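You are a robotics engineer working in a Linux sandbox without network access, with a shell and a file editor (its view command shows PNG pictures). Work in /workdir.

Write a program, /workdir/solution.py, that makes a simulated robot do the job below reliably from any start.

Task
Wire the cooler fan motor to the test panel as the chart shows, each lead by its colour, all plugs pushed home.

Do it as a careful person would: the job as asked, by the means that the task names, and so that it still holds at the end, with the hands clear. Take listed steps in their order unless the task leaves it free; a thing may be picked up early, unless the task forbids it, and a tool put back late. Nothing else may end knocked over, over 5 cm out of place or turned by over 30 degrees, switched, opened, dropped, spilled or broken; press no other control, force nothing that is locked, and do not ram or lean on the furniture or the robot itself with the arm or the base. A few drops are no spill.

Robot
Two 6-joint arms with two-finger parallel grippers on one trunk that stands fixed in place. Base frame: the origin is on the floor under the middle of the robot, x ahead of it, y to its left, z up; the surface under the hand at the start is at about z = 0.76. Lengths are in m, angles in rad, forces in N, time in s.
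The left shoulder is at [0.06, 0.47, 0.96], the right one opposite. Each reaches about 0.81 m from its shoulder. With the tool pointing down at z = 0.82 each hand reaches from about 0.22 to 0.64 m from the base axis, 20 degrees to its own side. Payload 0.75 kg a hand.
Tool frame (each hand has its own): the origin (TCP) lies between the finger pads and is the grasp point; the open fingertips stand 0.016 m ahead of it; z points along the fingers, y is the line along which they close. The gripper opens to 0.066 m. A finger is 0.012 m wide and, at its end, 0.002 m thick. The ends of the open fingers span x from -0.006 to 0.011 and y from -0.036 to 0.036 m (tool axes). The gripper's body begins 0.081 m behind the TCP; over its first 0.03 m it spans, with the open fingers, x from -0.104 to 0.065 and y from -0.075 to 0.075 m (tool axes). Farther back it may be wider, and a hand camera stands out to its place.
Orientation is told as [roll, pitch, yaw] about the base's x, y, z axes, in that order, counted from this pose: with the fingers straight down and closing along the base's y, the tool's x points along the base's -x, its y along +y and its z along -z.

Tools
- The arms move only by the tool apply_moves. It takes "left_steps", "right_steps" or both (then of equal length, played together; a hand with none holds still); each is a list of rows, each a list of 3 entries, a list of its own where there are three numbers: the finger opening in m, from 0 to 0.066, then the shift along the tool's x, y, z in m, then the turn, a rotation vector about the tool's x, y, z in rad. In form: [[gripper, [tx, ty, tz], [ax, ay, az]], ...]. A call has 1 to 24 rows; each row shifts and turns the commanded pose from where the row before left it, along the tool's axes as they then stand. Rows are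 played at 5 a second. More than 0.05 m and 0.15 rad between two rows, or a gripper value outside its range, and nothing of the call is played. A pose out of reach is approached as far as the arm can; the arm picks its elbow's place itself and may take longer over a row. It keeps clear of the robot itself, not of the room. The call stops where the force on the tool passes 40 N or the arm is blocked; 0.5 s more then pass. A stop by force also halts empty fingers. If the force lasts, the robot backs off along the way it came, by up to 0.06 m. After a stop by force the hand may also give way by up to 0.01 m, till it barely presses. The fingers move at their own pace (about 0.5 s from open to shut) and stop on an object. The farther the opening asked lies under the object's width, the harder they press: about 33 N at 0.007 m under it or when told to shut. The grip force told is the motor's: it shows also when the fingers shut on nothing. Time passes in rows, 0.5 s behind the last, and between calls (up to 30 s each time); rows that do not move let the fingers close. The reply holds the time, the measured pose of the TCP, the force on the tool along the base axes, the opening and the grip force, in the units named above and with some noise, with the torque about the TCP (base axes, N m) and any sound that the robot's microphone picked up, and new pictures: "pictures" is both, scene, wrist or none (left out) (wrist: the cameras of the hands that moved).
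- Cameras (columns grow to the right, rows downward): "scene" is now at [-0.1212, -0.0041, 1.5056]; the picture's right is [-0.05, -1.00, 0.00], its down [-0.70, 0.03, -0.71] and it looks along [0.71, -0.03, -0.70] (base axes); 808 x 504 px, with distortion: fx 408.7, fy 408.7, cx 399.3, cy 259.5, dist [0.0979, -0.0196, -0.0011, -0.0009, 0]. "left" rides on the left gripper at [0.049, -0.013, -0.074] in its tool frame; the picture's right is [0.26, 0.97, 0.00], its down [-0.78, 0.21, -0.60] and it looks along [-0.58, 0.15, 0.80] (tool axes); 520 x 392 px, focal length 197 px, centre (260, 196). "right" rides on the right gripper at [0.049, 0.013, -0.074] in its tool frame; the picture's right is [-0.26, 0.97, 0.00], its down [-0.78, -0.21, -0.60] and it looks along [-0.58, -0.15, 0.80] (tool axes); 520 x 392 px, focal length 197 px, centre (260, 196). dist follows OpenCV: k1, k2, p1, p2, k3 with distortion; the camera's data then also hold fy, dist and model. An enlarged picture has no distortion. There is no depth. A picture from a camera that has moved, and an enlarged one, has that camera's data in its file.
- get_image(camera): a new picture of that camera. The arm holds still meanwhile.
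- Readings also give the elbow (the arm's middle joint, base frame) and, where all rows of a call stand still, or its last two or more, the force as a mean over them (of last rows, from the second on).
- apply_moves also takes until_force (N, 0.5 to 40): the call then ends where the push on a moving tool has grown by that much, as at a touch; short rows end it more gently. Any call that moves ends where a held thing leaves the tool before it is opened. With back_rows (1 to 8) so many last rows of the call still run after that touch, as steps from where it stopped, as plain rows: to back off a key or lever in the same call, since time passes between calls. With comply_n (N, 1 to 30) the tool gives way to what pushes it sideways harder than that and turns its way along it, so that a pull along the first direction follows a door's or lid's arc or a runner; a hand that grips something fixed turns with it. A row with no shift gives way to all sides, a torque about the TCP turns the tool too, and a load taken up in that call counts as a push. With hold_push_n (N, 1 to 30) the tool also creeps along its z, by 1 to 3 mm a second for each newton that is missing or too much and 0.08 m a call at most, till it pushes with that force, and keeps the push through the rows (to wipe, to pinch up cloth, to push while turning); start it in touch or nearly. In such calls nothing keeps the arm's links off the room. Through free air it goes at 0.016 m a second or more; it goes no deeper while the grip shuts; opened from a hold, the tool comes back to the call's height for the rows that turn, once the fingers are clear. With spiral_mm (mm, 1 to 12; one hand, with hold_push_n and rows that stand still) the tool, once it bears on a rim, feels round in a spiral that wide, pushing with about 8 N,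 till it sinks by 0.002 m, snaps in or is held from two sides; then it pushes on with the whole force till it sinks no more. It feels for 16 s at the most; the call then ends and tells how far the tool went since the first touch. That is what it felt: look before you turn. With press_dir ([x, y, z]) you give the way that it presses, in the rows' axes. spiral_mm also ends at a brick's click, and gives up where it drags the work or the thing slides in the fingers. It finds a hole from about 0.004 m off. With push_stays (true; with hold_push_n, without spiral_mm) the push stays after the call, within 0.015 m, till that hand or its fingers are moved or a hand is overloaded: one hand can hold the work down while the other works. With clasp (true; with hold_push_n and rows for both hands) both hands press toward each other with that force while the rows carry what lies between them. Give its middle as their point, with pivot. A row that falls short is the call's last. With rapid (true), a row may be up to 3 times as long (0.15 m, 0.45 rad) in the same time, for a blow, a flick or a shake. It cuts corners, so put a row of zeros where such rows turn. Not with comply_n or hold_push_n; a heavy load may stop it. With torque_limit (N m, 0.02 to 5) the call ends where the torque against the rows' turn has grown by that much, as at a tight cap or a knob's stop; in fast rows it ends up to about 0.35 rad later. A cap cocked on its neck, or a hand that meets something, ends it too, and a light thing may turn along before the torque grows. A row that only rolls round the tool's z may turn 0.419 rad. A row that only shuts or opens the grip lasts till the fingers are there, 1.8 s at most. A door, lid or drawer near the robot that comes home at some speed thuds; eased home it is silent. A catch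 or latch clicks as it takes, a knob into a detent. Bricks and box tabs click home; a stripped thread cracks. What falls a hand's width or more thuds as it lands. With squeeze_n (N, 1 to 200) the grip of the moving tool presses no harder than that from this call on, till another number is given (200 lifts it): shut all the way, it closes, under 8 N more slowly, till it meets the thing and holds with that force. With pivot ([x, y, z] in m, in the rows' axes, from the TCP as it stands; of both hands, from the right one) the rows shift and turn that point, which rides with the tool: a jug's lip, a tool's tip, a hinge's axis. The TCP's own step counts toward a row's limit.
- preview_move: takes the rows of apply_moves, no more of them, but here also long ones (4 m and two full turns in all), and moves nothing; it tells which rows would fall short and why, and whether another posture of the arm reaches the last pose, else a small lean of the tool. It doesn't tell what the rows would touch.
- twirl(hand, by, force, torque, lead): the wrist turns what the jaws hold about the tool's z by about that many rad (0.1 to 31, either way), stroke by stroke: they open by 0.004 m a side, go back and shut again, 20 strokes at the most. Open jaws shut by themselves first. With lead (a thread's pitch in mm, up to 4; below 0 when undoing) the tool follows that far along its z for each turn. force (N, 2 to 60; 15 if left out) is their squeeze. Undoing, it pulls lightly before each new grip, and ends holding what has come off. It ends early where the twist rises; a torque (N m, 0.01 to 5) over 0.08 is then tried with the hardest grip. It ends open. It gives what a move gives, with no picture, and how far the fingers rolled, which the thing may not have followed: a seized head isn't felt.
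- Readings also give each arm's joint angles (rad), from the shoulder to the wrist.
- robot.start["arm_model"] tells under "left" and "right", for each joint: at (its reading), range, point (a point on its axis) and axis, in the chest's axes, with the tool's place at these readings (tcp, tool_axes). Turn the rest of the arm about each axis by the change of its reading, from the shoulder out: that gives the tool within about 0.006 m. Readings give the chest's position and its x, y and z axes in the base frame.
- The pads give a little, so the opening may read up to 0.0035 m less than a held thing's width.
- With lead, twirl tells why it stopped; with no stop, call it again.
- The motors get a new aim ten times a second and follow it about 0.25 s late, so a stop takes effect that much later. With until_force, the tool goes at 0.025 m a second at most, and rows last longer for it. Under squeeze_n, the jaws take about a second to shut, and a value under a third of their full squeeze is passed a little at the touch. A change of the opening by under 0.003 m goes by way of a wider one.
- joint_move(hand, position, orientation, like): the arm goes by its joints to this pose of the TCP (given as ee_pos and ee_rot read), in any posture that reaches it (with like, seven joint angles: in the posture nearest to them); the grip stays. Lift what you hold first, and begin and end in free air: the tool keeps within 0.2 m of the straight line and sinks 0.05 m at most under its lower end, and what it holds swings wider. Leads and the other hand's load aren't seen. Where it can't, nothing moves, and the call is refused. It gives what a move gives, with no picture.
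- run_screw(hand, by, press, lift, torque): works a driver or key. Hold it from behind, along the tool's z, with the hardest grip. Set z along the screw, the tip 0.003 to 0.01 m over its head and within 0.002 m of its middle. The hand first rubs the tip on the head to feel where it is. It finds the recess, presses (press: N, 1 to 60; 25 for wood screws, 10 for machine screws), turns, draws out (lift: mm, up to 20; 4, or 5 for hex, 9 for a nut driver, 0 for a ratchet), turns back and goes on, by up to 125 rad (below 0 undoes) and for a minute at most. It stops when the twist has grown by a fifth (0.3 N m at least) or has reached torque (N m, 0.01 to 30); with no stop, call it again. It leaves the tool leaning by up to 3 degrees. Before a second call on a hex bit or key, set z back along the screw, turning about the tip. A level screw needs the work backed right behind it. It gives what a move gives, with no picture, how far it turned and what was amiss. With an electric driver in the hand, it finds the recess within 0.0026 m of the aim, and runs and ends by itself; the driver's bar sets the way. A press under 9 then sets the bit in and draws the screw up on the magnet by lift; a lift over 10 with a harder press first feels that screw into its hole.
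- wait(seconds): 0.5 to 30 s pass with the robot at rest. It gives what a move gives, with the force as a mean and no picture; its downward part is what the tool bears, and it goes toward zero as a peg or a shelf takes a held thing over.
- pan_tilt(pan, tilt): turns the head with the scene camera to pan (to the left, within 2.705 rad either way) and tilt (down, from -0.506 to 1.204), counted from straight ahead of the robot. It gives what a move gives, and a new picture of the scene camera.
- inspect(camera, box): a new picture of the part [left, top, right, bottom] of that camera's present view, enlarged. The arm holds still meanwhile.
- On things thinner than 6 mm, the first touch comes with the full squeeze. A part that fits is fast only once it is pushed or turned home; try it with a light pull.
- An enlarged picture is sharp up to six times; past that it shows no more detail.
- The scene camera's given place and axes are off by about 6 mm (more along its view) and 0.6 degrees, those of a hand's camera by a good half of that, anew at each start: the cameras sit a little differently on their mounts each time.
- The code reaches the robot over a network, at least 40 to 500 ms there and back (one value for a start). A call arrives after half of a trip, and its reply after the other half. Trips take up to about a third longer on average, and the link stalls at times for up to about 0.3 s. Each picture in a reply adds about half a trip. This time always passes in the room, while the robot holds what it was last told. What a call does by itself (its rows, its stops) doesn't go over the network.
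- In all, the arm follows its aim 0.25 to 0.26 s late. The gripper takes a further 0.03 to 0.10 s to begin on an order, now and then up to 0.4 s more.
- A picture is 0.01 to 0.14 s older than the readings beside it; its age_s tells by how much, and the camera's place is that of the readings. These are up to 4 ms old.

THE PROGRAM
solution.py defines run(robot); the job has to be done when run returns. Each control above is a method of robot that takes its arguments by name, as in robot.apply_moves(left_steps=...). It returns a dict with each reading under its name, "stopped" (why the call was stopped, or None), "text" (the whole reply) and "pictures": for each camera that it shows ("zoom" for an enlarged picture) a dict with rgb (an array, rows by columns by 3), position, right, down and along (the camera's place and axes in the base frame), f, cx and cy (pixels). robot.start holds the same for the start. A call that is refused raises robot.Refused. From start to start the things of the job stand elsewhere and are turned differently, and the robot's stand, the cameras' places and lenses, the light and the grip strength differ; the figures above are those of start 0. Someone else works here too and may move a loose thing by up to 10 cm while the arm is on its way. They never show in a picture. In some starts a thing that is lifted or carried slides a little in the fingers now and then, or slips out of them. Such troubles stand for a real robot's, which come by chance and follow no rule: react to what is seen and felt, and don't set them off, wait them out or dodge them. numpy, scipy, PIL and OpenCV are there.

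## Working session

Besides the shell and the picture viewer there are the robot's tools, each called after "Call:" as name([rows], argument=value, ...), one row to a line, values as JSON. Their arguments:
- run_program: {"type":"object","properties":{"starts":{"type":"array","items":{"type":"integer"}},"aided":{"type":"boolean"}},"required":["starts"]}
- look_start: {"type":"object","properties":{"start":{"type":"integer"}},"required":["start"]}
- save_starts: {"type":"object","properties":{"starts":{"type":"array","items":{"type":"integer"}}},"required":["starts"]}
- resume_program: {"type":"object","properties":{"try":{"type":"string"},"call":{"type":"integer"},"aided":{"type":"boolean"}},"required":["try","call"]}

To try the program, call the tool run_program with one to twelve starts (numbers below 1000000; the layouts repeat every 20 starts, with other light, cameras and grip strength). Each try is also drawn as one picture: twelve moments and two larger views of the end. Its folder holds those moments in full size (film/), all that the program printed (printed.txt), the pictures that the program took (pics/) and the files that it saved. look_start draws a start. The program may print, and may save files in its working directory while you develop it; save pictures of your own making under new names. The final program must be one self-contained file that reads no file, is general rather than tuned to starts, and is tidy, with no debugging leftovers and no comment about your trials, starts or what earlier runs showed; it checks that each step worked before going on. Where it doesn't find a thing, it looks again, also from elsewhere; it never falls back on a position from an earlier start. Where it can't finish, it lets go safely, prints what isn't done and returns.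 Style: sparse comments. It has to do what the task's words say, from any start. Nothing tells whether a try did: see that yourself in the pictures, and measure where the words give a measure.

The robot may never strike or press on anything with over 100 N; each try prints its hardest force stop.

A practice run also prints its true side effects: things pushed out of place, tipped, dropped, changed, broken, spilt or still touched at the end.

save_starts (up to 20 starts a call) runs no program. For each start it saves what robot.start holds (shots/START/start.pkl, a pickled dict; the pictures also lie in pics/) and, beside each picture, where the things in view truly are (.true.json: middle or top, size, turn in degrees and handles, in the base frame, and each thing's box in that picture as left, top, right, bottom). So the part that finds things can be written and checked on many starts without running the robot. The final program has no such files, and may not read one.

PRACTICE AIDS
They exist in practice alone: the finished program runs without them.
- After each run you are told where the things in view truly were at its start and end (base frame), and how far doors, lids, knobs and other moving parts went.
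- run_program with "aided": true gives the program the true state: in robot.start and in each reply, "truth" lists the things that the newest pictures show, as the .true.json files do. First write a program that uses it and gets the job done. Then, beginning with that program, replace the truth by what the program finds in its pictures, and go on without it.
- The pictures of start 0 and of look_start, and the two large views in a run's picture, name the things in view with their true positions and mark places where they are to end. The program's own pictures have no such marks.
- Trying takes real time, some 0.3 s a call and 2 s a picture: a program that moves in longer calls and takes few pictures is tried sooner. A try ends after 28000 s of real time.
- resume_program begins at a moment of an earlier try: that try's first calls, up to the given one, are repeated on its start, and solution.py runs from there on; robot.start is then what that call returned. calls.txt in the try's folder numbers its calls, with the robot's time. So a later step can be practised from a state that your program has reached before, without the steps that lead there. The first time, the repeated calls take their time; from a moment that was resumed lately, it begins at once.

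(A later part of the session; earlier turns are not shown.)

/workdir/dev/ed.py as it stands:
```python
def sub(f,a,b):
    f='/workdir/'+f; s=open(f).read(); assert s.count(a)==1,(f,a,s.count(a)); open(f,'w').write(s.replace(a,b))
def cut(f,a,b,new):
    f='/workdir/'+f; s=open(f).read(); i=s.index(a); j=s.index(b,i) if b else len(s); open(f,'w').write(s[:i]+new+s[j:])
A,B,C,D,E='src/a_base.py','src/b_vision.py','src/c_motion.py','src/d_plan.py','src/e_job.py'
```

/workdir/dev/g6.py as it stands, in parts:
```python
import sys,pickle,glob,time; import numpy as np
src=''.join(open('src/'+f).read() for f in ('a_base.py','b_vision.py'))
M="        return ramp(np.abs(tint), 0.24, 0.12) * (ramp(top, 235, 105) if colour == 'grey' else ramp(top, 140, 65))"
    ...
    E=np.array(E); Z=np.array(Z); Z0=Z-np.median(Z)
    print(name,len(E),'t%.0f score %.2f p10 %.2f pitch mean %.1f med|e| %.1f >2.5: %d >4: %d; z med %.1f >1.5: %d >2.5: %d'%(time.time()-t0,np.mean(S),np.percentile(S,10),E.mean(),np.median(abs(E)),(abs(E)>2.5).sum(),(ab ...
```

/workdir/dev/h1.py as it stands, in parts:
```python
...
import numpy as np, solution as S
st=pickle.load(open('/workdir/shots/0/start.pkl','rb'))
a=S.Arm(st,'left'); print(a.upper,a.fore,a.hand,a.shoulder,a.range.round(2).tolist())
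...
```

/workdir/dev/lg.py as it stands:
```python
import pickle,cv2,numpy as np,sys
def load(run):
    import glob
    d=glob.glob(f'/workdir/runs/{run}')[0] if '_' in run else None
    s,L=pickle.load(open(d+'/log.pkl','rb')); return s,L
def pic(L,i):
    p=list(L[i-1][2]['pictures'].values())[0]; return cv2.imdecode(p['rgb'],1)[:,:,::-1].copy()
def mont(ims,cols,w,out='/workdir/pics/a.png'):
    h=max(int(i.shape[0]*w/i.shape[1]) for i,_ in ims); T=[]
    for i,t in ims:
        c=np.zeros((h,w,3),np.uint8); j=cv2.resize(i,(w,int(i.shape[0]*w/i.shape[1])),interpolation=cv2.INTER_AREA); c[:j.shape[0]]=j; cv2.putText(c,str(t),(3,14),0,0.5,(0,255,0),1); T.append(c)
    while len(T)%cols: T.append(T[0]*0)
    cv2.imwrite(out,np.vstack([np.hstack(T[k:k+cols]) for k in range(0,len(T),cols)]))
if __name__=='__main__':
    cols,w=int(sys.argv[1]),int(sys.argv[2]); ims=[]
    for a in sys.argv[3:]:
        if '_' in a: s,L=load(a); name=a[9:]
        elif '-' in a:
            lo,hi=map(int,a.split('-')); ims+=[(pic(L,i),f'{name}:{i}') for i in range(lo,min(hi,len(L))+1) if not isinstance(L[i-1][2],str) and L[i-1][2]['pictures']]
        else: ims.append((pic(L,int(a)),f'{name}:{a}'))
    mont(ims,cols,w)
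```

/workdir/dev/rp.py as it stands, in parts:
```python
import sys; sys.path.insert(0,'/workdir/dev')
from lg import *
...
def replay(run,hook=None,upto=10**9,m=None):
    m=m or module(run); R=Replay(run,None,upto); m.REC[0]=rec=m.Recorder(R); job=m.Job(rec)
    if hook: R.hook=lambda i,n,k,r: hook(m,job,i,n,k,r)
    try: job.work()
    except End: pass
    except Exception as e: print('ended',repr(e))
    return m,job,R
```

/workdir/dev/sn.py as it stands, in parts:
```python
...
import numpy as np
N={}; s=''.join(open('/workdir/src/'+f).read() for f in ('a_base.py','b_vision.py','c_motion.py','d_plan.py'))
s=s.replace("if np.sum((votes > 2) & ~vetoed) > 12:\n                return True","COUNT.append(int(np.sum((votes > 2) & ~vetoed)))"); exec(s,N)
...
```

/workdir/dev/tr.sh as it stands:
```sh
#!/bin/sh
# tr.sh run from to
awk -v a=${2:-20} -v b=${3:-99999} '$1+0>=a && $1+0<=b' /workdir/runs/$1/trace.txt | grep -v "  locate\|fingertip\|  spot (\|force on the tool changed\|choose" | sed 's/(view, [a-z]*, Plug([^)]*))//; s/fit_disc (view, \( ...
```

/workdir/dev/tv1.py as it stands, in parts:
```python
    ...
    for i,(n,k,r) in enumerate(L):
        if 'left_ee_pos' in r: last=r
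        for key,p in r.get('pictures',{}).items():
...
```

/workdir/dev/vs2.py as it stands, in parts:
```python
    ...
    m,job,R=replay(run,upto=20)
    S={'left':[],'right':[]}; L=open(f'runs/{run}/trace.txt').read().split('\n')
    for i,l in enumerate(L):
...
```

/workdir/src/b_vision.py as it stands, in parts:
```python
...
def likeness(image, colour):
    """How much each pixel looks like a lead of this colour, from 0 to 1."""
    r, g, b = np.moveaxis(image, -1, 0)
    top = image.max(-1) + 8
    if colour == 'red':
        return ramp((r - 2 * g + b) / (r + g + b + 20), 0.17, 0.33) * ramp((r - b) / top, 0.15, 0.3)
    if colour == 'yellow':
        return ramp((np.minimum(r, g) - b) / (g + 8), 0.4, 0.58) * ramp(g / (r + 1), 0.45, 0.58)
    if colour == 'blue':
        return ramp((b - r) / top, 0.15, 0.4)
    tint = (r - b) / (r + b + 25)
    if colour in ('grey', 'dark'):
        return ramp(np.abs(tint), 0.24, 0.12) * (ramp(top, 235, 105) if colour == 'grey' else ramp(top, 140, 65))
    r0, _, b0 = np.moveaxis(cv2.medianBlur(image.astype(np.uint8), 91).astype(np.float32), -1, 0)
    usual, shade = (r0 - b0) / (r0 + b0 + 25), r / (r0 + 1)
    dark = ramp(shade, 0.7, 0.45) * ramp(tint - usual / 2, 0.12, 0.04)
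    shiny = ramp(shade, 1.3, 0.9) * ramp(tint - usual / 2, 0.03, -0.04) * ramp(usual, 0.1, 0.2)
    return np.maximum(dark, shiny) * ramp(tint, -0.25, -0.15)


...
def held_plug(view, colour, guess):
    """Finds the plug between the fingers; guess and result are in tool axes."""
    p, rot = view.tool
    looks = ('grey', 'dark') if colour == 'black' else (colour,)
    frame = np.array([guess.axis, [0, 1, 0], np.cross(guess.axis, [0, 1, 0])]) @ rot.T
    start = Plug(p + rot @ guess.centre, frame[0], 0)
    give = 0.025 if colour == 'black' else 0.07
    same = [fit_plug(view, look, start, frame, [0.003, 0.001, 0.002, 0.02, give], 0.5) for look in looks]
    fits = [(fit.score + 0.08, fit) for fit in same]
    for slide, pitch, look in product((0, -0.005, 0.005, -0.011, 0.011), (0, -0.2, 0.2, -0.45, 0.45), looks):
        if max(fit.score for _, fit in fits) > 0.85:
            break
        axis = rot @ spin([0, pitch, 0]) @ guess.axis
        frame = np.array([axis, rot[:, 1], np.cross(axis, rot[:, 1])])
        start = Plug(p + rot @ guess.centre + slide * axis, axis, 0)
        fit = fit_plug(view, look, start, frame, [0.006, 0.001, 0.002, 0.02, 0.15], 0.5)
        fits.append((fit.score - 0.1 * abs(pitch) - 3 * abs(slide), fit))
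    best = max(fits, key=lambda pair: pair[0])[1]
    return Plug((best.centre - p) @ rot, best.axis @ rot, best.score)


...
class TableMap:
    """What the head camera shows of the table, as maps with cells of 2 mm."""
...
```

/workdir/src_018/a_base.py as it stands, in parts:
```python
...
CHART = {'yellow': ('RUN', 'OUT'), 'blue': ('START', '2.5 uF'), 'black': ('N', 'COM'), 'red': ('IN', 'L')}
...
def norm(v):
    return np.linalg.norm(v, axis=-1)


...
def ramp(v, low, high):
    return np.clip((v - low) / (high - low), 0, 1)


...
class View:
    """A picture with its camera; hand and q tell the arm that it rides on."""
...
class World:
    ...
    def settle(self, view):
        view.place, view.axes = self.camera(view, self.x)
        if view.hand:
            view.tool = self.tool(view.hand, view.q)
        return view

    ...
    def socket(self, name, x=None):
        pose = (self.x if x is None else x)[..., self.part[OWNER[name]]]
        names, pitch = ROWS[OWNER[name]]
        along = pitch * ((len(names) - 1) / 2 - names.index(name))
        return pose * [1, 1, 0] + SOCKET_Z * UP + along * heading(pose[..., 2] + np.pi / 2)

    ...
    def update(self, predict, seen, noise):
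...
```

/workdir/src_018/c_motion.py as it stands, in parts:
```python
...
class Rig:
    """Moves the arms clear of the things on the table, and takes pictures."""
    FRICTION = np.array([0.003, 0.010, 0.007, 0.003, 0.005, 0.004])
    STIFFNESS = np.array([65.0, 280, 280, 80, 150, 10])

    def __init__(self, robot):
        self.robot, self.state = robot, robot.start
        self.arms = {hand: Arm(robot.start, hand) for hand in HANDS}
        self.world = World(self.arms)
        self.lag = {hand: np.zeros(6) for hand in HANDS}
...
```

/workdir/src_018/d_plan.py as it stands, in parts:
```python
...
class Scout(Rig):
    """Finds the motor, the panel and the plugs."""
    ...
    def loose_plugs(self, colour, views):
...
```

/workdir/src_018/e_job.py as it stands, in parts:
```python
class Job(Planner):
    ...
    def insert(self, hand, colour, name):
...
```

```bash
cd /workdir && cat > /tmp/e.py <<'EOF'
from ed import *
sub(B,"""    tint = (r - b) / (r + b + 25)
    if colour in ('grey', 'dark'):
        return ramp(np.abs(tint), 0.24, 0.12) * (ramp(top, 235, 105) if colour == 'grey' else ramp(top, 140, 65))
""","""    if colour == 'dark':
        return ramp(top, 140, 65)
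    tint = (r - b) / (r + b + 25)
    if colour == 'grey':
        return ramp(np.abs(tint), 0.24, 0.12) * ramp(top, 235, 105)
""")
sub(B,"give = 0.025 if","give = 0.04 if")
EOF
PYTHONPATH=dev python3 /tmp/e.py; export OMP_NUM_THREADS=1 OPENBLAS_NUM_THREADS=1; (python3 dev/g6.py yellow,blue,red base > /tmp/c.log &); W=200 dev/tr.sh 018_start64 108 260 | grep "TRUTH\|loose_plugs (yel\|spot" | sed 's/bla([^)]*)//g; s/red([^)]*)//g; s/blu([^)]*)//g'; grep "TRUTH" runs/018_start64/trace.txt | sed -n 5,12p | sed 's/bla([^)]*)//g; s/red([^)]*)//g; s/blu([^)]*)//g'; python3 dev/lg.py 3 560 018_start64 110 111 114 117 162 166 169 234 238
```

```text
 112 TRUTH       yel(415,238,6|90) yel(453,217,6|90)
 112 loose_plugs (yellow, ) -> ()
 114 loose_plugs (yellow, (view)) -> (Plug([448.9 217.4 765.9],[-0.48 -0.88 0. ],0.65))
 117 spot SETBACK the yellow plug is not where it was seen
 121 TRUTH       yel(415,238,6|90) yel(453,217,6|90)
 121 loose_plugs (yellow, ) -> ()
 123 loose_plugs (yellow, (view)) -> (Plug([448.7 217.2 765.9],[-0.48 -0.87 0. ],0.65))
 164 TRUTH       yel(449,16,6|90) yel(493,145,42|91)
 164 loose_plugs (yellow, ) -> ()
 166 loose_plugs (yellow, (view)) -> (Plug([312.5 76.2 765.8],[0.87 -0.49 -0. ],0.74))
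 169 spot SETBACK the yellow plug is not where it was seen
 173 TRUTH       yel(449,16,6|90) yel(493,145,42|91)
 173 loose_plugs (yellow, ) -> ()
 175 loose_plugs (yellow, (view)) -> (Plug([312.4 76.4 765.8],[0.87 -0.49 -0. ],0.76))
 178 spot SETBACK the yellow plug is not where it was seen
 182 TRUTH       yel(449,16,6|90) yel(493,145,42|91)
 182 loose_plugs (yellow, ) -> ()
 184 loose_plugs (yellow, (view)) -> (Plug([312.4 76.3 765.8],[0.88 -0.48 -0. ],0.76))
 236 TRUTH       yel(422,-29,8|76) yel(494,145,42|91)
 236 loose_plugs (yellow, ) -> ()
 238 loose_plugs (yellow, (view)) -> (Plug([417.4 -29.1 765.8],[-0.12 -0.99 -0. ],0.86))
 255 TRUTH       yel(364,-93,6|90) yel(494,145,42|91)
 255 loose_plugs (yellow, ) -> ()
 257 loose_plugs (yellow, (view)) -> (Plug([354.4 -92.1 765.8],[0.41 -0.91 0. ],0.97))
 112   TRUTH       yel(415,238,6|90) yel(453,217,6|90)
 121   TRUTH       yel(415,238,6|90) yel(453,217,6|90)
 164   TRUTH       yel(449,16,6|90) yel(493,145,42|91)
 173   TRUTH       yel(449,16,6|90) yel(493,145,42|91)
 182   TRUTH       yel(449,16,6|90) yel(493,145,42|91)
 236   TRUTH       yel(422,-29,8|76) yel(494,145,42|91)
 255   TRUTH       yel(364,-93,6|90) yel(494,145,42|91)
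 292   TRUTH       yel(477,-150,42|90) yel(494,145,42|91)
```

View /workdir/pics/a.png

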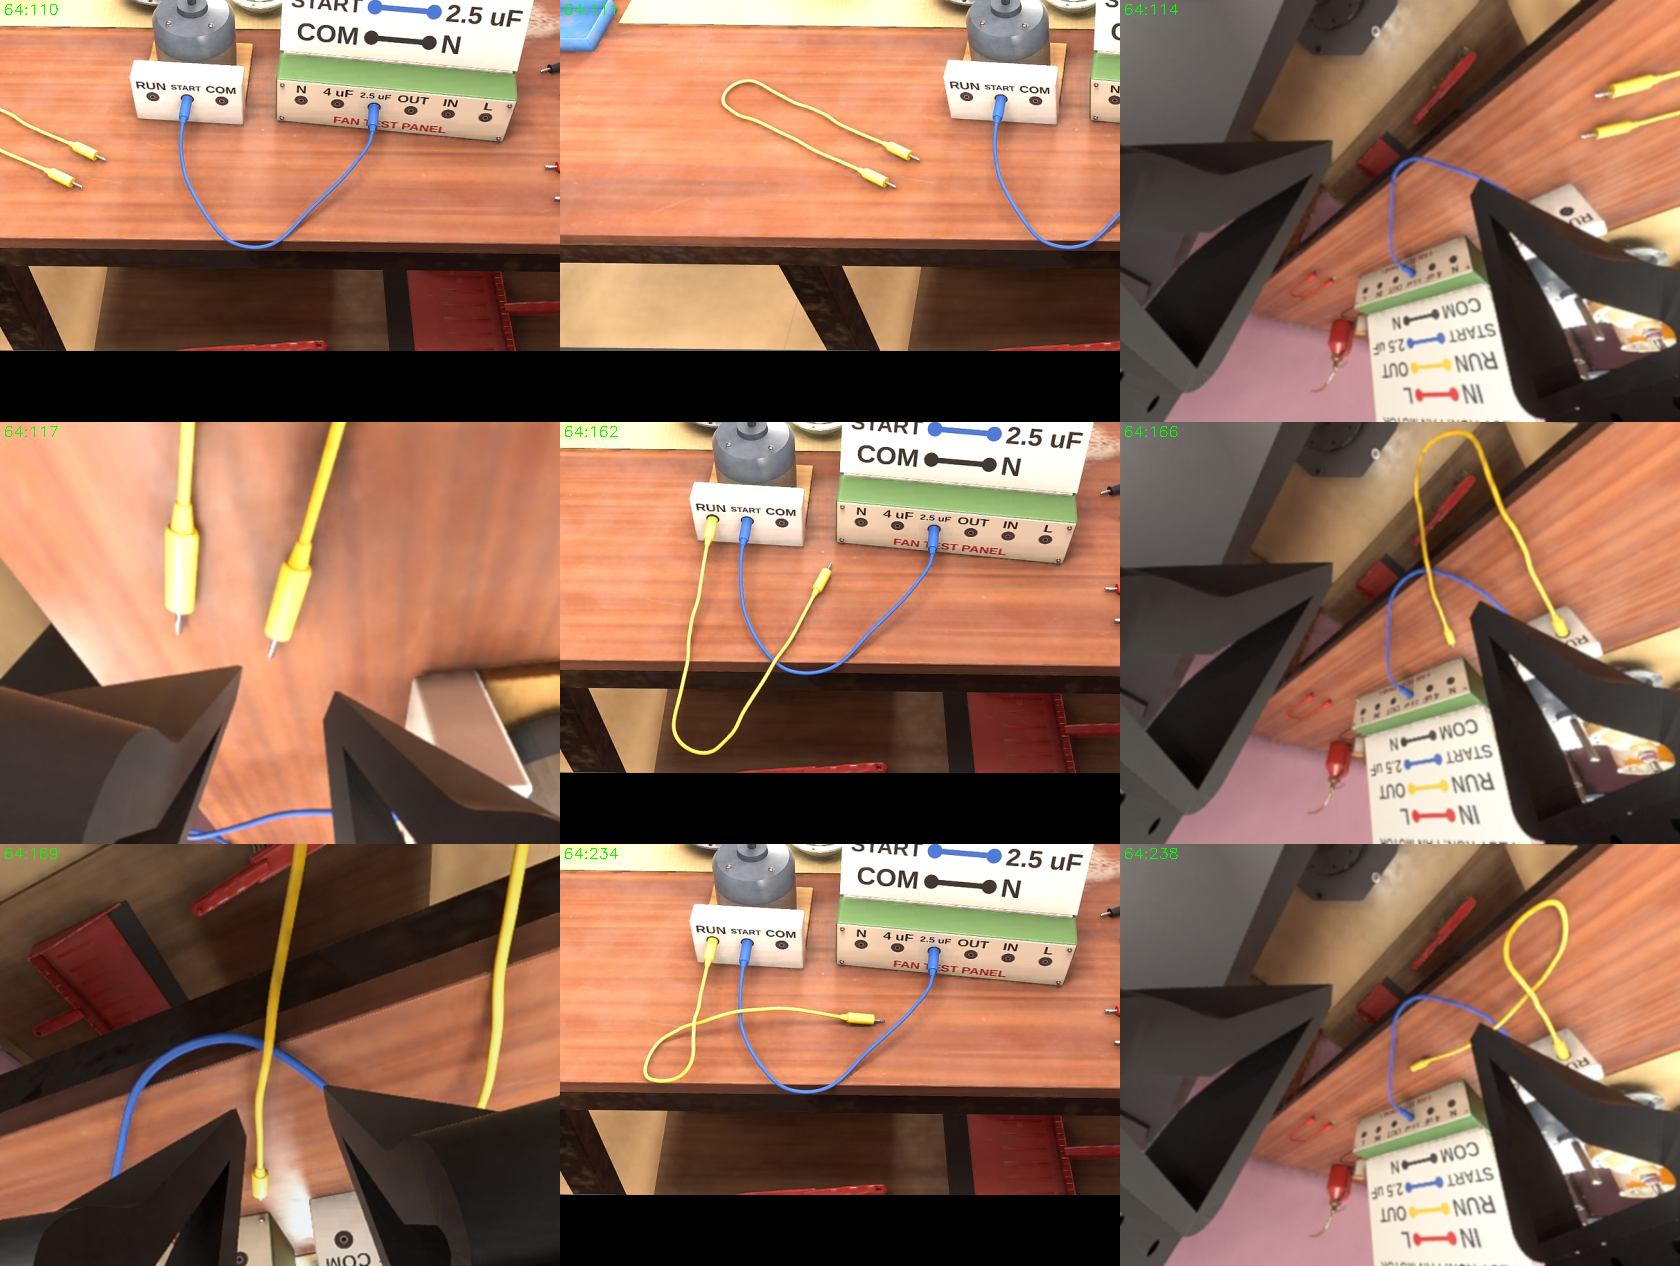

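```bash
cd /workdir && cat /tmp/c.log | cut -c1-140; cat > dev/hv.py <<'EOF'
"""Head-view dataset: views of every look with the true lying plugs."""
import sys; sys.path.insert(0,'/workdir/dev')
from rp import *
import re
for run in sys.argv[1:]:
    m,job,R=replay(run,upto=23); out=[]; seen=set()
    for l in open(f'runs/{run}/trace.txt'):
        if ' TRUTH ' not in l: continue
        i=int(l.split()[0]); T={}; V=[]
        for n,k,r in R.L[i-3:i]:
            p=r['pictures']['zoom']; v=job.world.settle(m.View(dict(p,rgb=cv2.imdecode(p['rgb'],1))))
            V.append(dict(v.__dict__,image=p['rgb'],masks={}))
            for t in r.get('truth',[]):
                if 'banana' in t['name']: T[t['name'],tuple(t['centre'])]=t
        key={c:tuple(sorted(k[1] for k in T if k[0].startswith(c))) for c in m.CHART}
        new=[c for c in m.CHART if (c,key[c]) not in seen and any(0.75<z<0.775 for x,y,z in key[c])]; seen|={(c,key[c]) for c in m.CHART}
        if new: out.append((run,i,new,V,list(T.values())))
    pickle.dump((job.world.x,out),open(f'dev/hv_{run}.pkl','wb'))
EOF
export OMP_NUM_THREADS=1 OPENBLAS_NUM_THREADS=1; ls runs | grep "018_\|016_\|015_" | xargs -P2 -n7 python3 dev/hv.py | grep -v "did not"; cat > dev/hv2.py <<'EOF'
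import sys,pickle,glob,time; import numpy as np
src=''.join(open('src/'+f).read() for f in ('a_base.py','b_vision.py','c_motion.py','d_plan.py'))
Y="        return ramp((np.minimum(r, g) - b) / (g + 8), 0.4, 0.58) * ramp(g / (r + 1), 0.45, 0.58)"
variants={'base':[],
 'max':[(Y,"        return np.maximum(ramp((np.minimum(r, g) - b) / (g + 8), 0.4, 0.58) * ramp(g / (r + 1), 0.45, 0.58), ramp((np.minimum(r, g) - b) / top, 0.26, 0.44) * ramp(g / (r + 1), 0.58, 0.7))")],
 'sl':[(Y,"        return ramp((np.minimum(r, g) - b) / (g + 8) + 0.18 * ramp(g / (r + 1), 0.75, 0.92), 0.4, 0.58) * ramp(g / (r + 1), 0.45, 0.58)")],
}
for name in sys.argv[2:]:
    s=src
    for part in name.split('+'):
        for a,b in variants[part]: assert a in s,a; s=s.replace(a,b)
    G={}; exec(s,G); globals().update({k:v for k,v in G.items() if not k.startswith('__')})
    def unpack(d):
        v=View.__new__(View); v.__dict__=dict(d,image=cv2.imdecode(d['image'],1).astype(np.float32),masks={}); return v
    miss=[];false=[];S=[]
    start=pickle.load(open('shots/0/start.pkl','rb'))
    class R: pass
    R.start=start
    for f in sorted(glob.glob('dev/hv_*.pkl')):
        x,D=pickle.load(open(f,'rb')); J=Scout(R); J.world.x=x; J.located=True
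        for run,i,new,V,T in D:
            new=[c for c in new if c in sys.argv[1]]
            if not new: continue
            J.views=[unpack(v) for v in V]; J.table=TableMap(J.views,J.hidden)
            for c in new:
                P=np.array([t['centre'] for t in T if t['name'].startswith(c) and 0.75<t['centre'][2]<0.775]); J.seated=set(CHART[c][len(P):])
                F=J.loose_plugs(c,J.views)
                for p in P:
                    k=[q.score for q in F if norm(q.centre-p)<0.018]
                    S+=k[:1]
                    if not k: miss.append('%s:%d%s'%(run[-2:],i,c[:3]))
                false+=['%s:%d%s'%(run[-2:],i,c[:3]) for q in F if norm(P-q.centre).min()>0.018]
    print(name,len(S),'score %.2f p10 %.2f'%(np.mean(S),np.percentile(S,10)),'MISS',len(miss),' '.join(miss),'FALSE',' '.join(false),flush=True)
EOF
(python3 dev/hv2.py yellow base sl > /tmp/a.log &  python3 dev/hv2.py yellow max > /tmp/b.log; wait); cat /tmp/a.log /tmp/b.log
```

```text
base 101 score 0.96 p10 0.90 MISS 5 64:6yel 64:6yel 64:164yel 64:236yel 64:255yel FALSE 
sl 106 score 0.98 p10 0.94 MISS 0  FALSE 
max 106 score 0.97 p10 0.93 MISS 0  FALSE 
```

```bash
cd /workdir && cat /tmp/c.log | cut -c1-140; cat > /tmp/e.py <<'EOF'
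from ed import *
sub(B,"        return ramp((np.minimum(r, g) - b) / (g + 8), 0.4, 0.58) * ramp(g / (r + 1), 0.45, 0.58)",
"""        green = g / (r + 1)
        return ramp((np.minimum(r, g) - b) / (g + 8) + 0.18 * ramp(green, 0.75, 0.92), 0.4, 0.58) * ramp(green, 0.45, 0.58)""")
EOF
PYTHONPATH=dev python3 /tmp/e.py; export OMP_NUM_THREADS=1 OPENBLAS_NUM_THREADS=1; (python3 dev/hv2.py black,red,blue base > /tmp/a.log &  python3 dev/g6.py yellow base > /tmp/b.log; wait); cat /tmp/a.log /tmp/b.log /tmp/c.log | cut -c1-900;  W=120 dev/tr.sh 018_start76 789 849 | grep "tip\|stopped\|make_room"| awk 'NR%2==0||/stopped|make/' | cut -c1-100
```

```text
base 315 t45 score 0.95 p10 0.87 pitch mean -0.5 med|e| 0.9 >2.5: 11 >4: 2; z med -0.2 >1.5: 8 >2.5: 2 |21: 1 -2 -1 |21: 1 -1 -2 |21: -1 -1 
base 277 score 0.95 p10 0.88 MISS 8 21:318bla 41:567bla 41:710bla 41:820bla 41:880bla 41:938bla 46:152blu 62:244bla FALSE 21:318bla 41:710bla 41:880bla
base 135 t20 score 0.96 p10 0.90 pitch mean -0.6 med|e| 0.9 >2.5: 4 >4: 1; z med -0.1 >1.5: 5 >2.5: 2 |21: 1 -2 -1 |21: 1 -1 -2 |22: 2 0 0 0 0 |22: 0 0 0 |26: 2 1 0 |26: 1 |26: 1 -1 -1 |29: 2 1 0 |29: 1 1 0 |33: 1 -1 -1 -2 -1 |33: -1 0 -1 |36: -1 -1 -1 |36: -1 0 1 |41: 0 -2 -1 |41: 1 1 -1 |42: 0 -2 -1 -1 -1 |42: 0 -1 -1 |43: 0 -2 -2 |43: 0 -1 0 |44: 0 -1 0 |44: 1 0 1 |45: 0 -2 -2 |45: 0 0 1 10 |45: 0 0 -1 -1 -2 |45: 0 -1 -1 |45: 1 -1 0 |45: -1 0 |45: -1 0 0 |46: -1 0 1 |46: 1 1 2 |49: 0 1 -1 |49: 0 -1 0 0 0 |50: 1 0 -1 |50: -1 -1 0 |53: 1 0 -1 |53: 2 0 0 |54: 0 -1 -1 |54: 0 0 1 |55: 0 -1 0 |55: -1 0 0 |56: -1 -2 -2 |56: -2 |56: -1 -2 |56: -2 -1 -1 |56: -2 -2 -2 |56: -3 -2 -2 |56: -1 -2 -2 |56: -1 -1 -1 |61: -3 -1 0 |61: -5 -2 -1 |62: 0 -1 -2 |62: -22 |62: 0 -1 -2 |63: -1 -2 -1 |63: 0 -2 -2 |64: 0 -2 -2 |64: -1 -1 -2 |64: 1 |64: 0 -1 0 |65: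 4 4 3 |65: 1 1 2 |69: 1 1 0 |69: -1 -1 0 |70: 1 
base 315 t45 score 0.95 p10 0.87 pitch mean -0.5 med|e| 0.9 >2.5: 11 >4: 2; z med -0.2 >1.5: 8 >2.5: 2 |21: 1 -2 -1 |21: 1 -1 -2 |21: -1 -1 -1 |21: 3 1 0 |21: -1 -2 -3 |21: 0 0 -1 |22: 2 0 0 0 0 |22: -1 -1 -1 |22: 1 -1 0 |22: -1 -1 0 |22: 1 0 -1 |22: -1 -2 -1 |26: 2 2 1 |26: 1 |26: 0 -1 -2 |26: 1 -1 -1 |26: 0 -1 -1 |29: 2 2 0 |29: 1 0 0 |29: 1 1 0 |29: -1 -1 -1 |29: 0 -1 -1 |29: -1 -1 -2 |33: 1 -1 -1 -2 -1 |33: -2 0 -1 |33: 1 -1 -1 |33: 1 -1 -2 |33: 0 -1 -2 |33: -3 -1 -2 |36: -1 -1 -1 |36: -1 0 1 |36: 1 0 -1 |36: -1 0 0 |36: -1 -2 -1 |36: -1 -1 -1 |41: 0 -2 -1 |41: 1 1 -1 |41: -1 -1 0 |41: -1 -1 0 |41: 1 0 -1 |41: 0 0 1 |42: 0 -2 -1 -1 -1 |42: 0 -1 -1 |42: 2 0 2 |42: 1 1 0 |42: 0 0 0 |42: -1 -1 0 |42: 0 -1 -2 |43: 0 -2 -2 |43: 0 -1 0 |43: 0 -2 0 |43: 0 0 0 |43: 0 -2 -2 -1 -1 |43: 0 -2 0 |43: 2 0 0 |44: 0 -1 0 |44: 1 0 0 |44: -1 -1 |45: 0 -2 -2 |45: 0 0 1 10 |45: 0 0 -1 -1 -2 |45: 0 -1 -1
 789 > make_room (motor)
 792 tip [tcp [313.6 65.9 823.1] F [-1.3 2. 2.8]
 794 tip [tcp [321.4 67.6 823.1] F [-1. -1.6 2.2]
 796 tip [tcp [323.9 69. 820.7] F [-3.7 2.3 3. ]
 798 tip [tcp [323.9 67.6 820.4] F [-8.6 8.4 2.6]
 800 tip [tcp [324.2 67.7 820.4] F [-12.3 5.6 3.3]
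 802 tip [tcp [324.4 67.6 820.4] F [-16.1 2.9 -0.3]
 804 tip [tcp [326.1 68.6 820.6] F [-16.9 3.8 -4.7]
 806 tip [tcp [339.1 69.9 825.1] F [-16. 6.4 -1.4]
 808 tip [tcp [345.2 65.4 825.6] F [-22.8 13.3 10.3]
 810 tip [tcp [347.2 62.7 823.7] F [-24.1 7.9 11.5]
 812 tip [tcp [351.3 62.4 822.9] F [-23.3 -1.3 11.4]
 814 ! stopped in row 2 (left hand): the arm was blocked (hand on something outside); the commanded 
 815 tip [tcp [353.7 63. 821.5] F [-3.2 2.7 2.4]
 820 > make_room (panel)
 823 tip [tcp [317.3 -168.1 821.8] F [-3.6 -3. 2. ]
 825 tip [tcp [323.5 -171.2 820.8] F [-2.3 -2.8 0.5]
 827 tip [tcp [329.6 -169.3 822.1] F [-3.1 -3. 4. ]
 829 tip [tcp [329.9 -167.5 819.7] F [-6.9 -2.1 2.5]
 831 tip [tcp [329.9 -167.7 819.6] F [-7.3 2.1 -3.6]
 833 tip [tcp [330. -168.3 819.6] F [-9.8 6.3 -8.8]
 835 tip [tcp [330.4 -169.6 820.9] F [-12. 7.8 -12.3]
 837 tip [tcp [330.6 -169.9 821.3] F [-16.6 6.4 -13. ]
 839 tip [tcp [334. -172.1 822.5] F [-21.4 1.6 -9.3]
 841 tip [tcp [346.1 -172.2 827.7] F [-21.9 -7.9 -2.8]
 843 ! stopped in row 2 (right hand): the force on the tool passed its limit at 40 N (the readings a
 844 tip [tcp [351. -167.1 825.1] F [-1.2 -1. 2.1]
```

```bash
cd /workdir && ls runs/018_start62; for f in runs/016_*/trace.txt runs/018_*/trace.txt; do echo -n "${f:5:3}:${f:14:2} "; grep "LEAD" $f | awk '{c=$3; split($4,a,/[(,)]/); if(!(c in F))F[c]=a[2]"/"a[4]; E[c]=a[2]"/"a[4]} END{for(c in F) printf "%s %s>%s  ",c,F[c],E[c]; print ""}'; done; for s in 63 69 70; do echo == $s; awk '/> make_room \(panel/{p=1} p&&/tip|stopped|SETB/' runs/018_start$s/trace.txt | awk 'NR%3==0||/stopped/' | cut -c1-80; done;  W=120 dev/tr.sh 018_start76 840 844
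```

```text
calls.txt
film
film.png
log.pkl
pics
printed.txt
solution.py
trace.txt
016:41 
016:42 blu 155/-20>151/-16  red 168/6>167/7  bla 158/-5>155/2  yel 200/11>200/8  
016:43 blu 166/-4>165/-1  red 177/21>177/22  bla 185/8>184/7  yel 244/39>242/26  
016:44 
016:45 
016:46 blu 236/40>236/40  red 247/9>247/9  bla 226/20>226/20  yel 258/58>258/58  
016:49 blu 223/31>226/25  red 177/73>185/15  bla 167/4>167/6  yel 248/35>240/33  
016:50 blu 228/25>231/18  red 191/9>187/15  bla 169/1>168/10  yel 200/55>198/43  
016:53 blu 174/-5>170/-5  red 192/7>191/10  bla 176/2>175/3  yel 219/19>220/15  
016:54 blu 167/-10>164/-8  red 184/20>185/26  bla 172/-1>171/0  yel 211/17>212/13  
016:55 blu 308/40>308/40  red 207/9>207/9  bla 224/1>224/1  yel 264/20>264/20  
016:56 
018:61 
018:62 blu 188/54>204/53  red 180/46>180/45  bla 188/16>214/14  yel 197/52>223/53  
018:63 blu 180/31>192/28  red 176/19>176/19  bla 183/12>192/10  yel 235/39>237/39  
018:64 blu 343/27>343/27  red 323/10>323/10  bla 332/15>332/15  yel 363/23>363/23  
018:65 blu 286/17>286/17  red 300/8>300/8  bla 271/19>271/19  yel 311/25>311/25  
018:69 blu 223/34>252/47  red 180/71>208/11  bla 168/3>195/30  yel 248/35>281/36  
018:70 blu 189/35>212/30  red 191/9>191/10  bla 170/7>180/11  yel 206/59>241/57  
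018:76 blu 196/23>211/26  red 191/8>212/9  bla 180/55>206/61  yel 235/32>188/12  
== 63
 417      tip [tcp [311.  -21.7 817.6] F [-2.1 10.2  2.5]
 420      tip [tcp [315.5 -26.5 822. ] F [-4.9 11.8  2.5]
 423      tip [tcp [315.6 -27.7 821. ] F [-8.5 -4.5  3.3]
 426      tip [tcp [315.8 -25.7 819.8] F [-10.1 -14.6  -3. ]
 429   ! stopped in row 2 (left hand): the arm was blocked (hand on something ou
== 69
 367      tip [tcp [ 305.3 -151.3  823.4] F [-2.5 -4.8  3.1]
 370      tip [tcp [ 309.6 -148.5  822.9] F [-6.3 -6.8  3.1]
 373      tip [tcp [ 309.9 -148.8  822. ] F [-9.4  5.4 -1.9]
 376      tip [tcp [ 310.6 -151.9  821.4] F [-15.5   2.7  -6. ]
 379      tip [tcp [ 311.9 -153.8  823.5] F [-23.2  -3.8  -6.3]
 382      tip [tcp [ 319.7 -147.9  828.9] F [-26.9  -5.5   4.7]
 385      tip [tcp [ 330.5 -149.5  823.6] F [-28.   -9.7   3.9]
 388      tip [tcp [ 339.2 -149.1  825. ] F [-25.7  -7.1   2.7]
 391      tip [tcp [ 343.6 -145.3  823. ] F [-0.7 -1.1  0.5]
== 70
 379      tip [tcp [ 325.1 -121.9  821.6] F [-2.8 -4.5  3. ]
 382      tip [tcp [ 330.  -118.9  820.8] F [-7.7 -7.4  4.1]
 385      tip [tcp [ 330.2 -118.5  820. ] F [-9.2  2.7 -1.8]
 388      tip [tcp [ 330.3 -119.1  820.3] F [-12.   10.1  -7.7]
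 391      tip [tcp [ 330.8 -121.6  821.8] F [-18.1   8.9  -8.1]
 393   ! stopped in row 2 (right hand): the arm was blocked (hand on something o
 393      tip [tcp [ 331.  -121.3  822. ] F [ 0.9  2.7 -0.9]
 840 tip [tcp [339.9 -172.7 825. ] F [-27.2 -4.6 1.5]
 841 tip [tcp [346.1 -172.2 827.7] F [-21.9 -7.9 -2.8]
 842 tip [tcp [350. -170. 827.] F [-27.3 -14.4 10.4]
 843 ! stopped in row 2 (right hand): the force on the tool passed its limit at 40 N (the readings are from after the No
 843 tip [tcp [350.8 -167.6 825.4] F [-0.7 -0.9 -0.3]
 844 tip [tcp [351. -167.1 825.1] F [-1.2 -1. 2.1]
```

```bash
cd /workdir && cat > /tmp/t.py <<'EOF'
import sys; sys.path.insert(0,'dev')
from lg import *
s,L=load('018_start61')
for lo,hi,c in ((31,53,'yellow'),(107,128,'blue')):
  for i in range(lo,hi):
    n,k,r=L[i-1]
    T=[(t['name'][len(c)+1:][:4],tuple(int(1e3*v) for v in np.array(t['centre'])-[0,0,.76]), [tuple(int(1e3*v) for v in np.array(q)-[0,0,.76]) for q in t.get('corners',[])] if 'lead' in t['name'] else '') for t in r.get('truth',[]) if t['name'].startswith(c) and 'wire' not in t['name']] if r.get('pictures') else ''
    print(i,n[:5],(1e3*(np.array(r['left_ee_pos'])-[0,0,.76])).round() if 'left_ee_pos' in r else '',r.get('heard') or '',str(T).replace(', ',',')[:170])
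EOF
python3 /tmp/t.py; ls runs/018_start61/film
```

```text
31 inspe   [('test',(332,342,15),[(299,230,6),(340,228,55),(360,440,3),(327,442,2)]),('bana',(296,206,6),''),('bana',(337,204,55),'')]
32 apply [344. 250. 150.]  
33 apply [349. 264. 514.]  
34 apply [349. 260. 624.]  
35 apply [ 248. -126.  579.]  
36 apply [ 253. -121.  511.]  
37 apply [254.  76. 309.]  
38 apply [254. 268. 101.]  
39 apply [259.  90.  86.]  
40 get_i   [('test',(202,105,-151),[(194,109,-384),(244,90,68),(244,90,68),(198,126,-161)]),('bana',(194,110,-408),''),('bana',(267,90,76),'')]
41 apply [262.  93.  55.]  
42 inspe   [('test',(204,86,-177),[(198,108,-168),(202,65,-409),(244,92,40),(198,108,-163)]),('bana',(202,63,-433),''),('bana',(268,93,44),'')]
43 apply [271.  91.  53.]  
44 inspe   [('test',(210,102,-173),[(207,95,-77),(252,91,42),(252,91,42),(205,122,-183)]),('bana',(206,103,-430),''),('bana',(276,91,42),'')]
45 apply [271. 135.  89.]  
46 apply [274. 134.  17.]  
47 apply [275. 134.  17.]  
48 apply [268. 130.  74.]  
49 apply [288. 442. 340.]  
50 inspe   [('test',(227,111,-223),[(213,126,-215),(229,91,-457),(229,91,-457),(241,126,3)]),('bana',(229,90,-481),''),('bana',(256,143,11),'')]
51 inspe   [('test',(216,121,-223),[(206,114,-457),(231,117,-10),(241,126,3),(201,136,-234)]),('bana',(205,114,-481),''),('bana',(257,143,11),'')]
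52 inspe   [('test',(232,132,-223),[(217,145,-219),(231,117,-15),(241,126,3),(217,145,-240)]),('bana',(243,139,-482),''),('bana',(256,143,11),'')]
107 inspe   [('test',(457,313,16),[(438,392,2),(438,219,6),(481,220,53),(470,391,5)]),('bana',(439,195,6),''),('bana',(482,196,53),'')]
108 apply [479. 245. 152.]  
109 apply [476. 256. 438.]  
110 apply [477. 256. 543.]  
111 apply [ 253. -142.  539.]  
112 apply [ 258. -138.  432.]  
113 apply [258.  17. 268.]  
114 apply [254. 168. 101.]  
115 apply [258.  49.  85.]  
116 get_i   [('test',(202,58,-107),[(195,51,-299),(244,48,67),(244,48,67),(196,78,-118)]),('bana',(195,51,-323),''),('bana',(267,49,73),'')]
117 apply [261.  55.  54.]  
118 inspe   [('test',(200,61,-133),[(193,81,-142),(195,50,-323),(244,54,40),(244,54,40)]),('bana',(195,50,-347),''),('bana',(268,55,42),'')]
119 apply [272.  53.  54.]  
120 inspe   [('test',(207,57,-132),[(195,47,-323),(254,53,41),(254,53,41),(201,74,-142)]),('bana',(196,46,-347),''),('bana',(278,53,42),'')]
121 apply [272. 133.  89.]  
122 apply [273. 132.  18.]  
123 apply [273. 132.  18.] thud, thud 
124 apply [265. 128.  74.]  
125 apply [285. 440. 339.]  
126 inspe   [('test',(187,171,-707),[(166,247,-704),(178,85,-712),(232,99,-754),(167,247,-699)]),('bana',(247,80,-754),''),('bana',(178,79,-735),'')]
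127 inspe   [('test',(187,171,-707),[(166,247,-704),(178,85,-712),(232,99,-754),(167,247,-699)]),('bana',(247,80,-754),''),('bana',(178,79,-735),'')]
00_0s.png
01_35s.png
02_88s.png
03_138s.png
04_205s.png
05_292s.png
06_467s.png
07_643s.png
08_849s.png
09_993s.png
10_1171s.png
11_1335s.png
```

```bash
cd /workdir && cat > dev/te.py <<'EOF'
import sys,pickle,glob,time,json; import numpy as np
exec(''.join(open('src/'+f).read() for f in ('a_base.py','b_vision.py','c_motion.py','d_plan.py')))
sys.path.insert(0,'dev'); from lg import mont
def unpack(d):
    v=View.__new__(View); v.__dict__=dict(d,image=cv2.imdecode(d['image'],1).astype(np.float32),masks={}); return v
def edge(T):
    cols=T.bare[:,200:500].mean(1); return T.LOW[0]+T.CELL*np.argmax(cols>0.5)
class R: start=pickle.load(open('shots/0/start.pkl','rb'))
ims=[]
for f in sorted(glob.glob('dev/hv_*.pkl'),key=lambda f:int(f[-6:-4])%20):
    x,D=pickle.load(open(f,'rb')); J=Scout(R); J.world.x=x; J.located=True
    run,i,new,V,T=D[0]; J.views=[unpack(v) for v in V]; T=TableMap(J.views,J.hidden)
    E=[T.LOW[0]+T.CELL*np.argmax(T.bare[:,a:a+50].mean(1)>0.5) for a in range(200,500,50)]
    print(int(f[-6:-4])%20,run,'edge %.3f'%edge(T),np.round(E,3),' '.join('%s %.3f'%(n,J.world.socket(n)[0]-edge(T)) for n in ('RUN','COM','N','L')))
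    ims.append((np.dstack([T.bare[::-1,::-1].astype(np.uint8)*255]*3),run))
mont(ims,5,300)
EOF
python3 dev/te.py
```

```text
1 016_start41 edge 0.240 [0.212 0.24  0.24  0.242 0.242 0.242] RUN 0.082 COM 0.084 N 0.157 L 0.135
1 018_start61 edge 0.238 [0.236 0.238 0.238 0.24  0.24  0.242] RUN 0.082 COM 0.084 N 0.157 L 0.135
1 015_start21 edge 0.228 [0.228 0.228 0.228 0.234 0.234 0.228] RUN 0.086 COM 0.089 N 0.163 L 0.143
2 015_start22 edge 0.212 [0.212 0.212 0.212 0.212 0.212 0.212] RUN 0.099 COM 0.102 N 0.119 L 0.117
2 016_start42 edge 0.212 [0.212 0.212 0.212 0.212 0.212 0.212] RUN 0.100 COM 0.103 N 0.119 L 0.118
2 018_start62 edge 0.214 [0.212 0.212 0.214 0.214 0.216 0.216] RUN 0.100 COM 0.102 N 0.118 L 0.115
3 018_start63 edge 0.216 [0.214 0.216 0.216 0.216 0.216 0.218] RUN 0.145 COM 0.148 N 0.130 L 0.092
3 016_start43 edge 0.212 [0.212 0.212 0.212 0.212 0.212 0.212] RUN 0.151 COM 0.154 N 0.137 L 0.099
4 018_start64 edge 0.322 [0.32  0.322 0.214 0.322 0.322 0.288] RUN 0.178 COM 0.172 N 0.174 L 0.149
4 016_start44 edge 0.322 [0.32  0.204 0.322 0.322 0.206 0.292] RUN 0.180 COM 0.175 N 0.177 L 0.152
5 016_start45 edge 0.288 [0.286 0.286 0.286 0.288 0.288 0.212] RUN 0.156 COM 0.165 N 0.137 L 0.174
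5 018_start65 edge 0.288 [0.284 0.21  0.288 0.288 0.288 0.212] RUN 0.156 COM 0.166 N 0.137 L 0.175
6 015_start26 edge 0.216 [0.22  0.216 0.216 0.242 0.214 0.214] RUN 0.186 COM 0.187 N 0.180 L 0.198
6 016_start46 edge 0.240 [0.242 0.214 0.24  0.24  0.24  0.212] RUN 0.162 COM 0.163 N 0.156 L 0.173
9 016_start49 edge 0.204 [0.206 0.206 0.204 0.204 0.204 0.204] RUN 0.140 COM 0.124 N 0.109 L 0.127
9 018_start69 edge 0.202 [0.204 0.202 0.202 0.202 0.2   0.2  ] RUN 0.139 COM 0.123 N 0.109 L 0.128
9 015_start29 edge 0.202 [0.204 0.204 0.202 0.202 0.2   0.2  ] RUN 0.138 COM 0.123 N 0.109 L 0.128
10 018_start70 edge 0.210 [0.206 0.208 0.21  0.212 0.214 0.214] RUN 0.132 COM 0.123 N 0.127 L 0.138
10 016_start50 edge 0.210 [0.208 0.208 0.21  0.21  0.212 0.212] RUN 0.129 COM 0.121 N 0.125 L 0.138
13 016_start53 edge 0.216 [0.214 0.214 0.216 0.216 0.216 0.216] RUN 0.120 COM 0.128 N 0.125 L 0.140
13 015_start33 edge 0.212 [0.212 0.212 0.212 0.212 0.212 0.212] RUN 0.121 COM 0.129 N 0.127 L 0.142
14 016_start54 edge 0.212 [0.212 0.212 0.212 0.214 0.214 0.214] RUN 0.107 COM 0.111 N 0.130 L 0.130
15 016_start55 edge 0.238 [0.212 0.238 0.238 0.24  0.24  0.214] RUN 0.163 COM 0.155 N 0.150 L 0.127
16 018_start76 edge 0.210 [0.208 0.208 0.21  0.21  0.21  0.21 ] RUN 0.128 COM 0.122 N 0.125 L 0.140
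16 016_start56 edge 0.212 [0.208 0.21  0.212 0.212 0.214 0.216] RUN 0.128 COM 0.122 N 0.125 L 0.138
16 015_start36 edge 0.210 [0.208 0.21  0.21  0.212 0.212 0.214] RUN 0.129 COM 0.123 N 0.126 L 0.139
```

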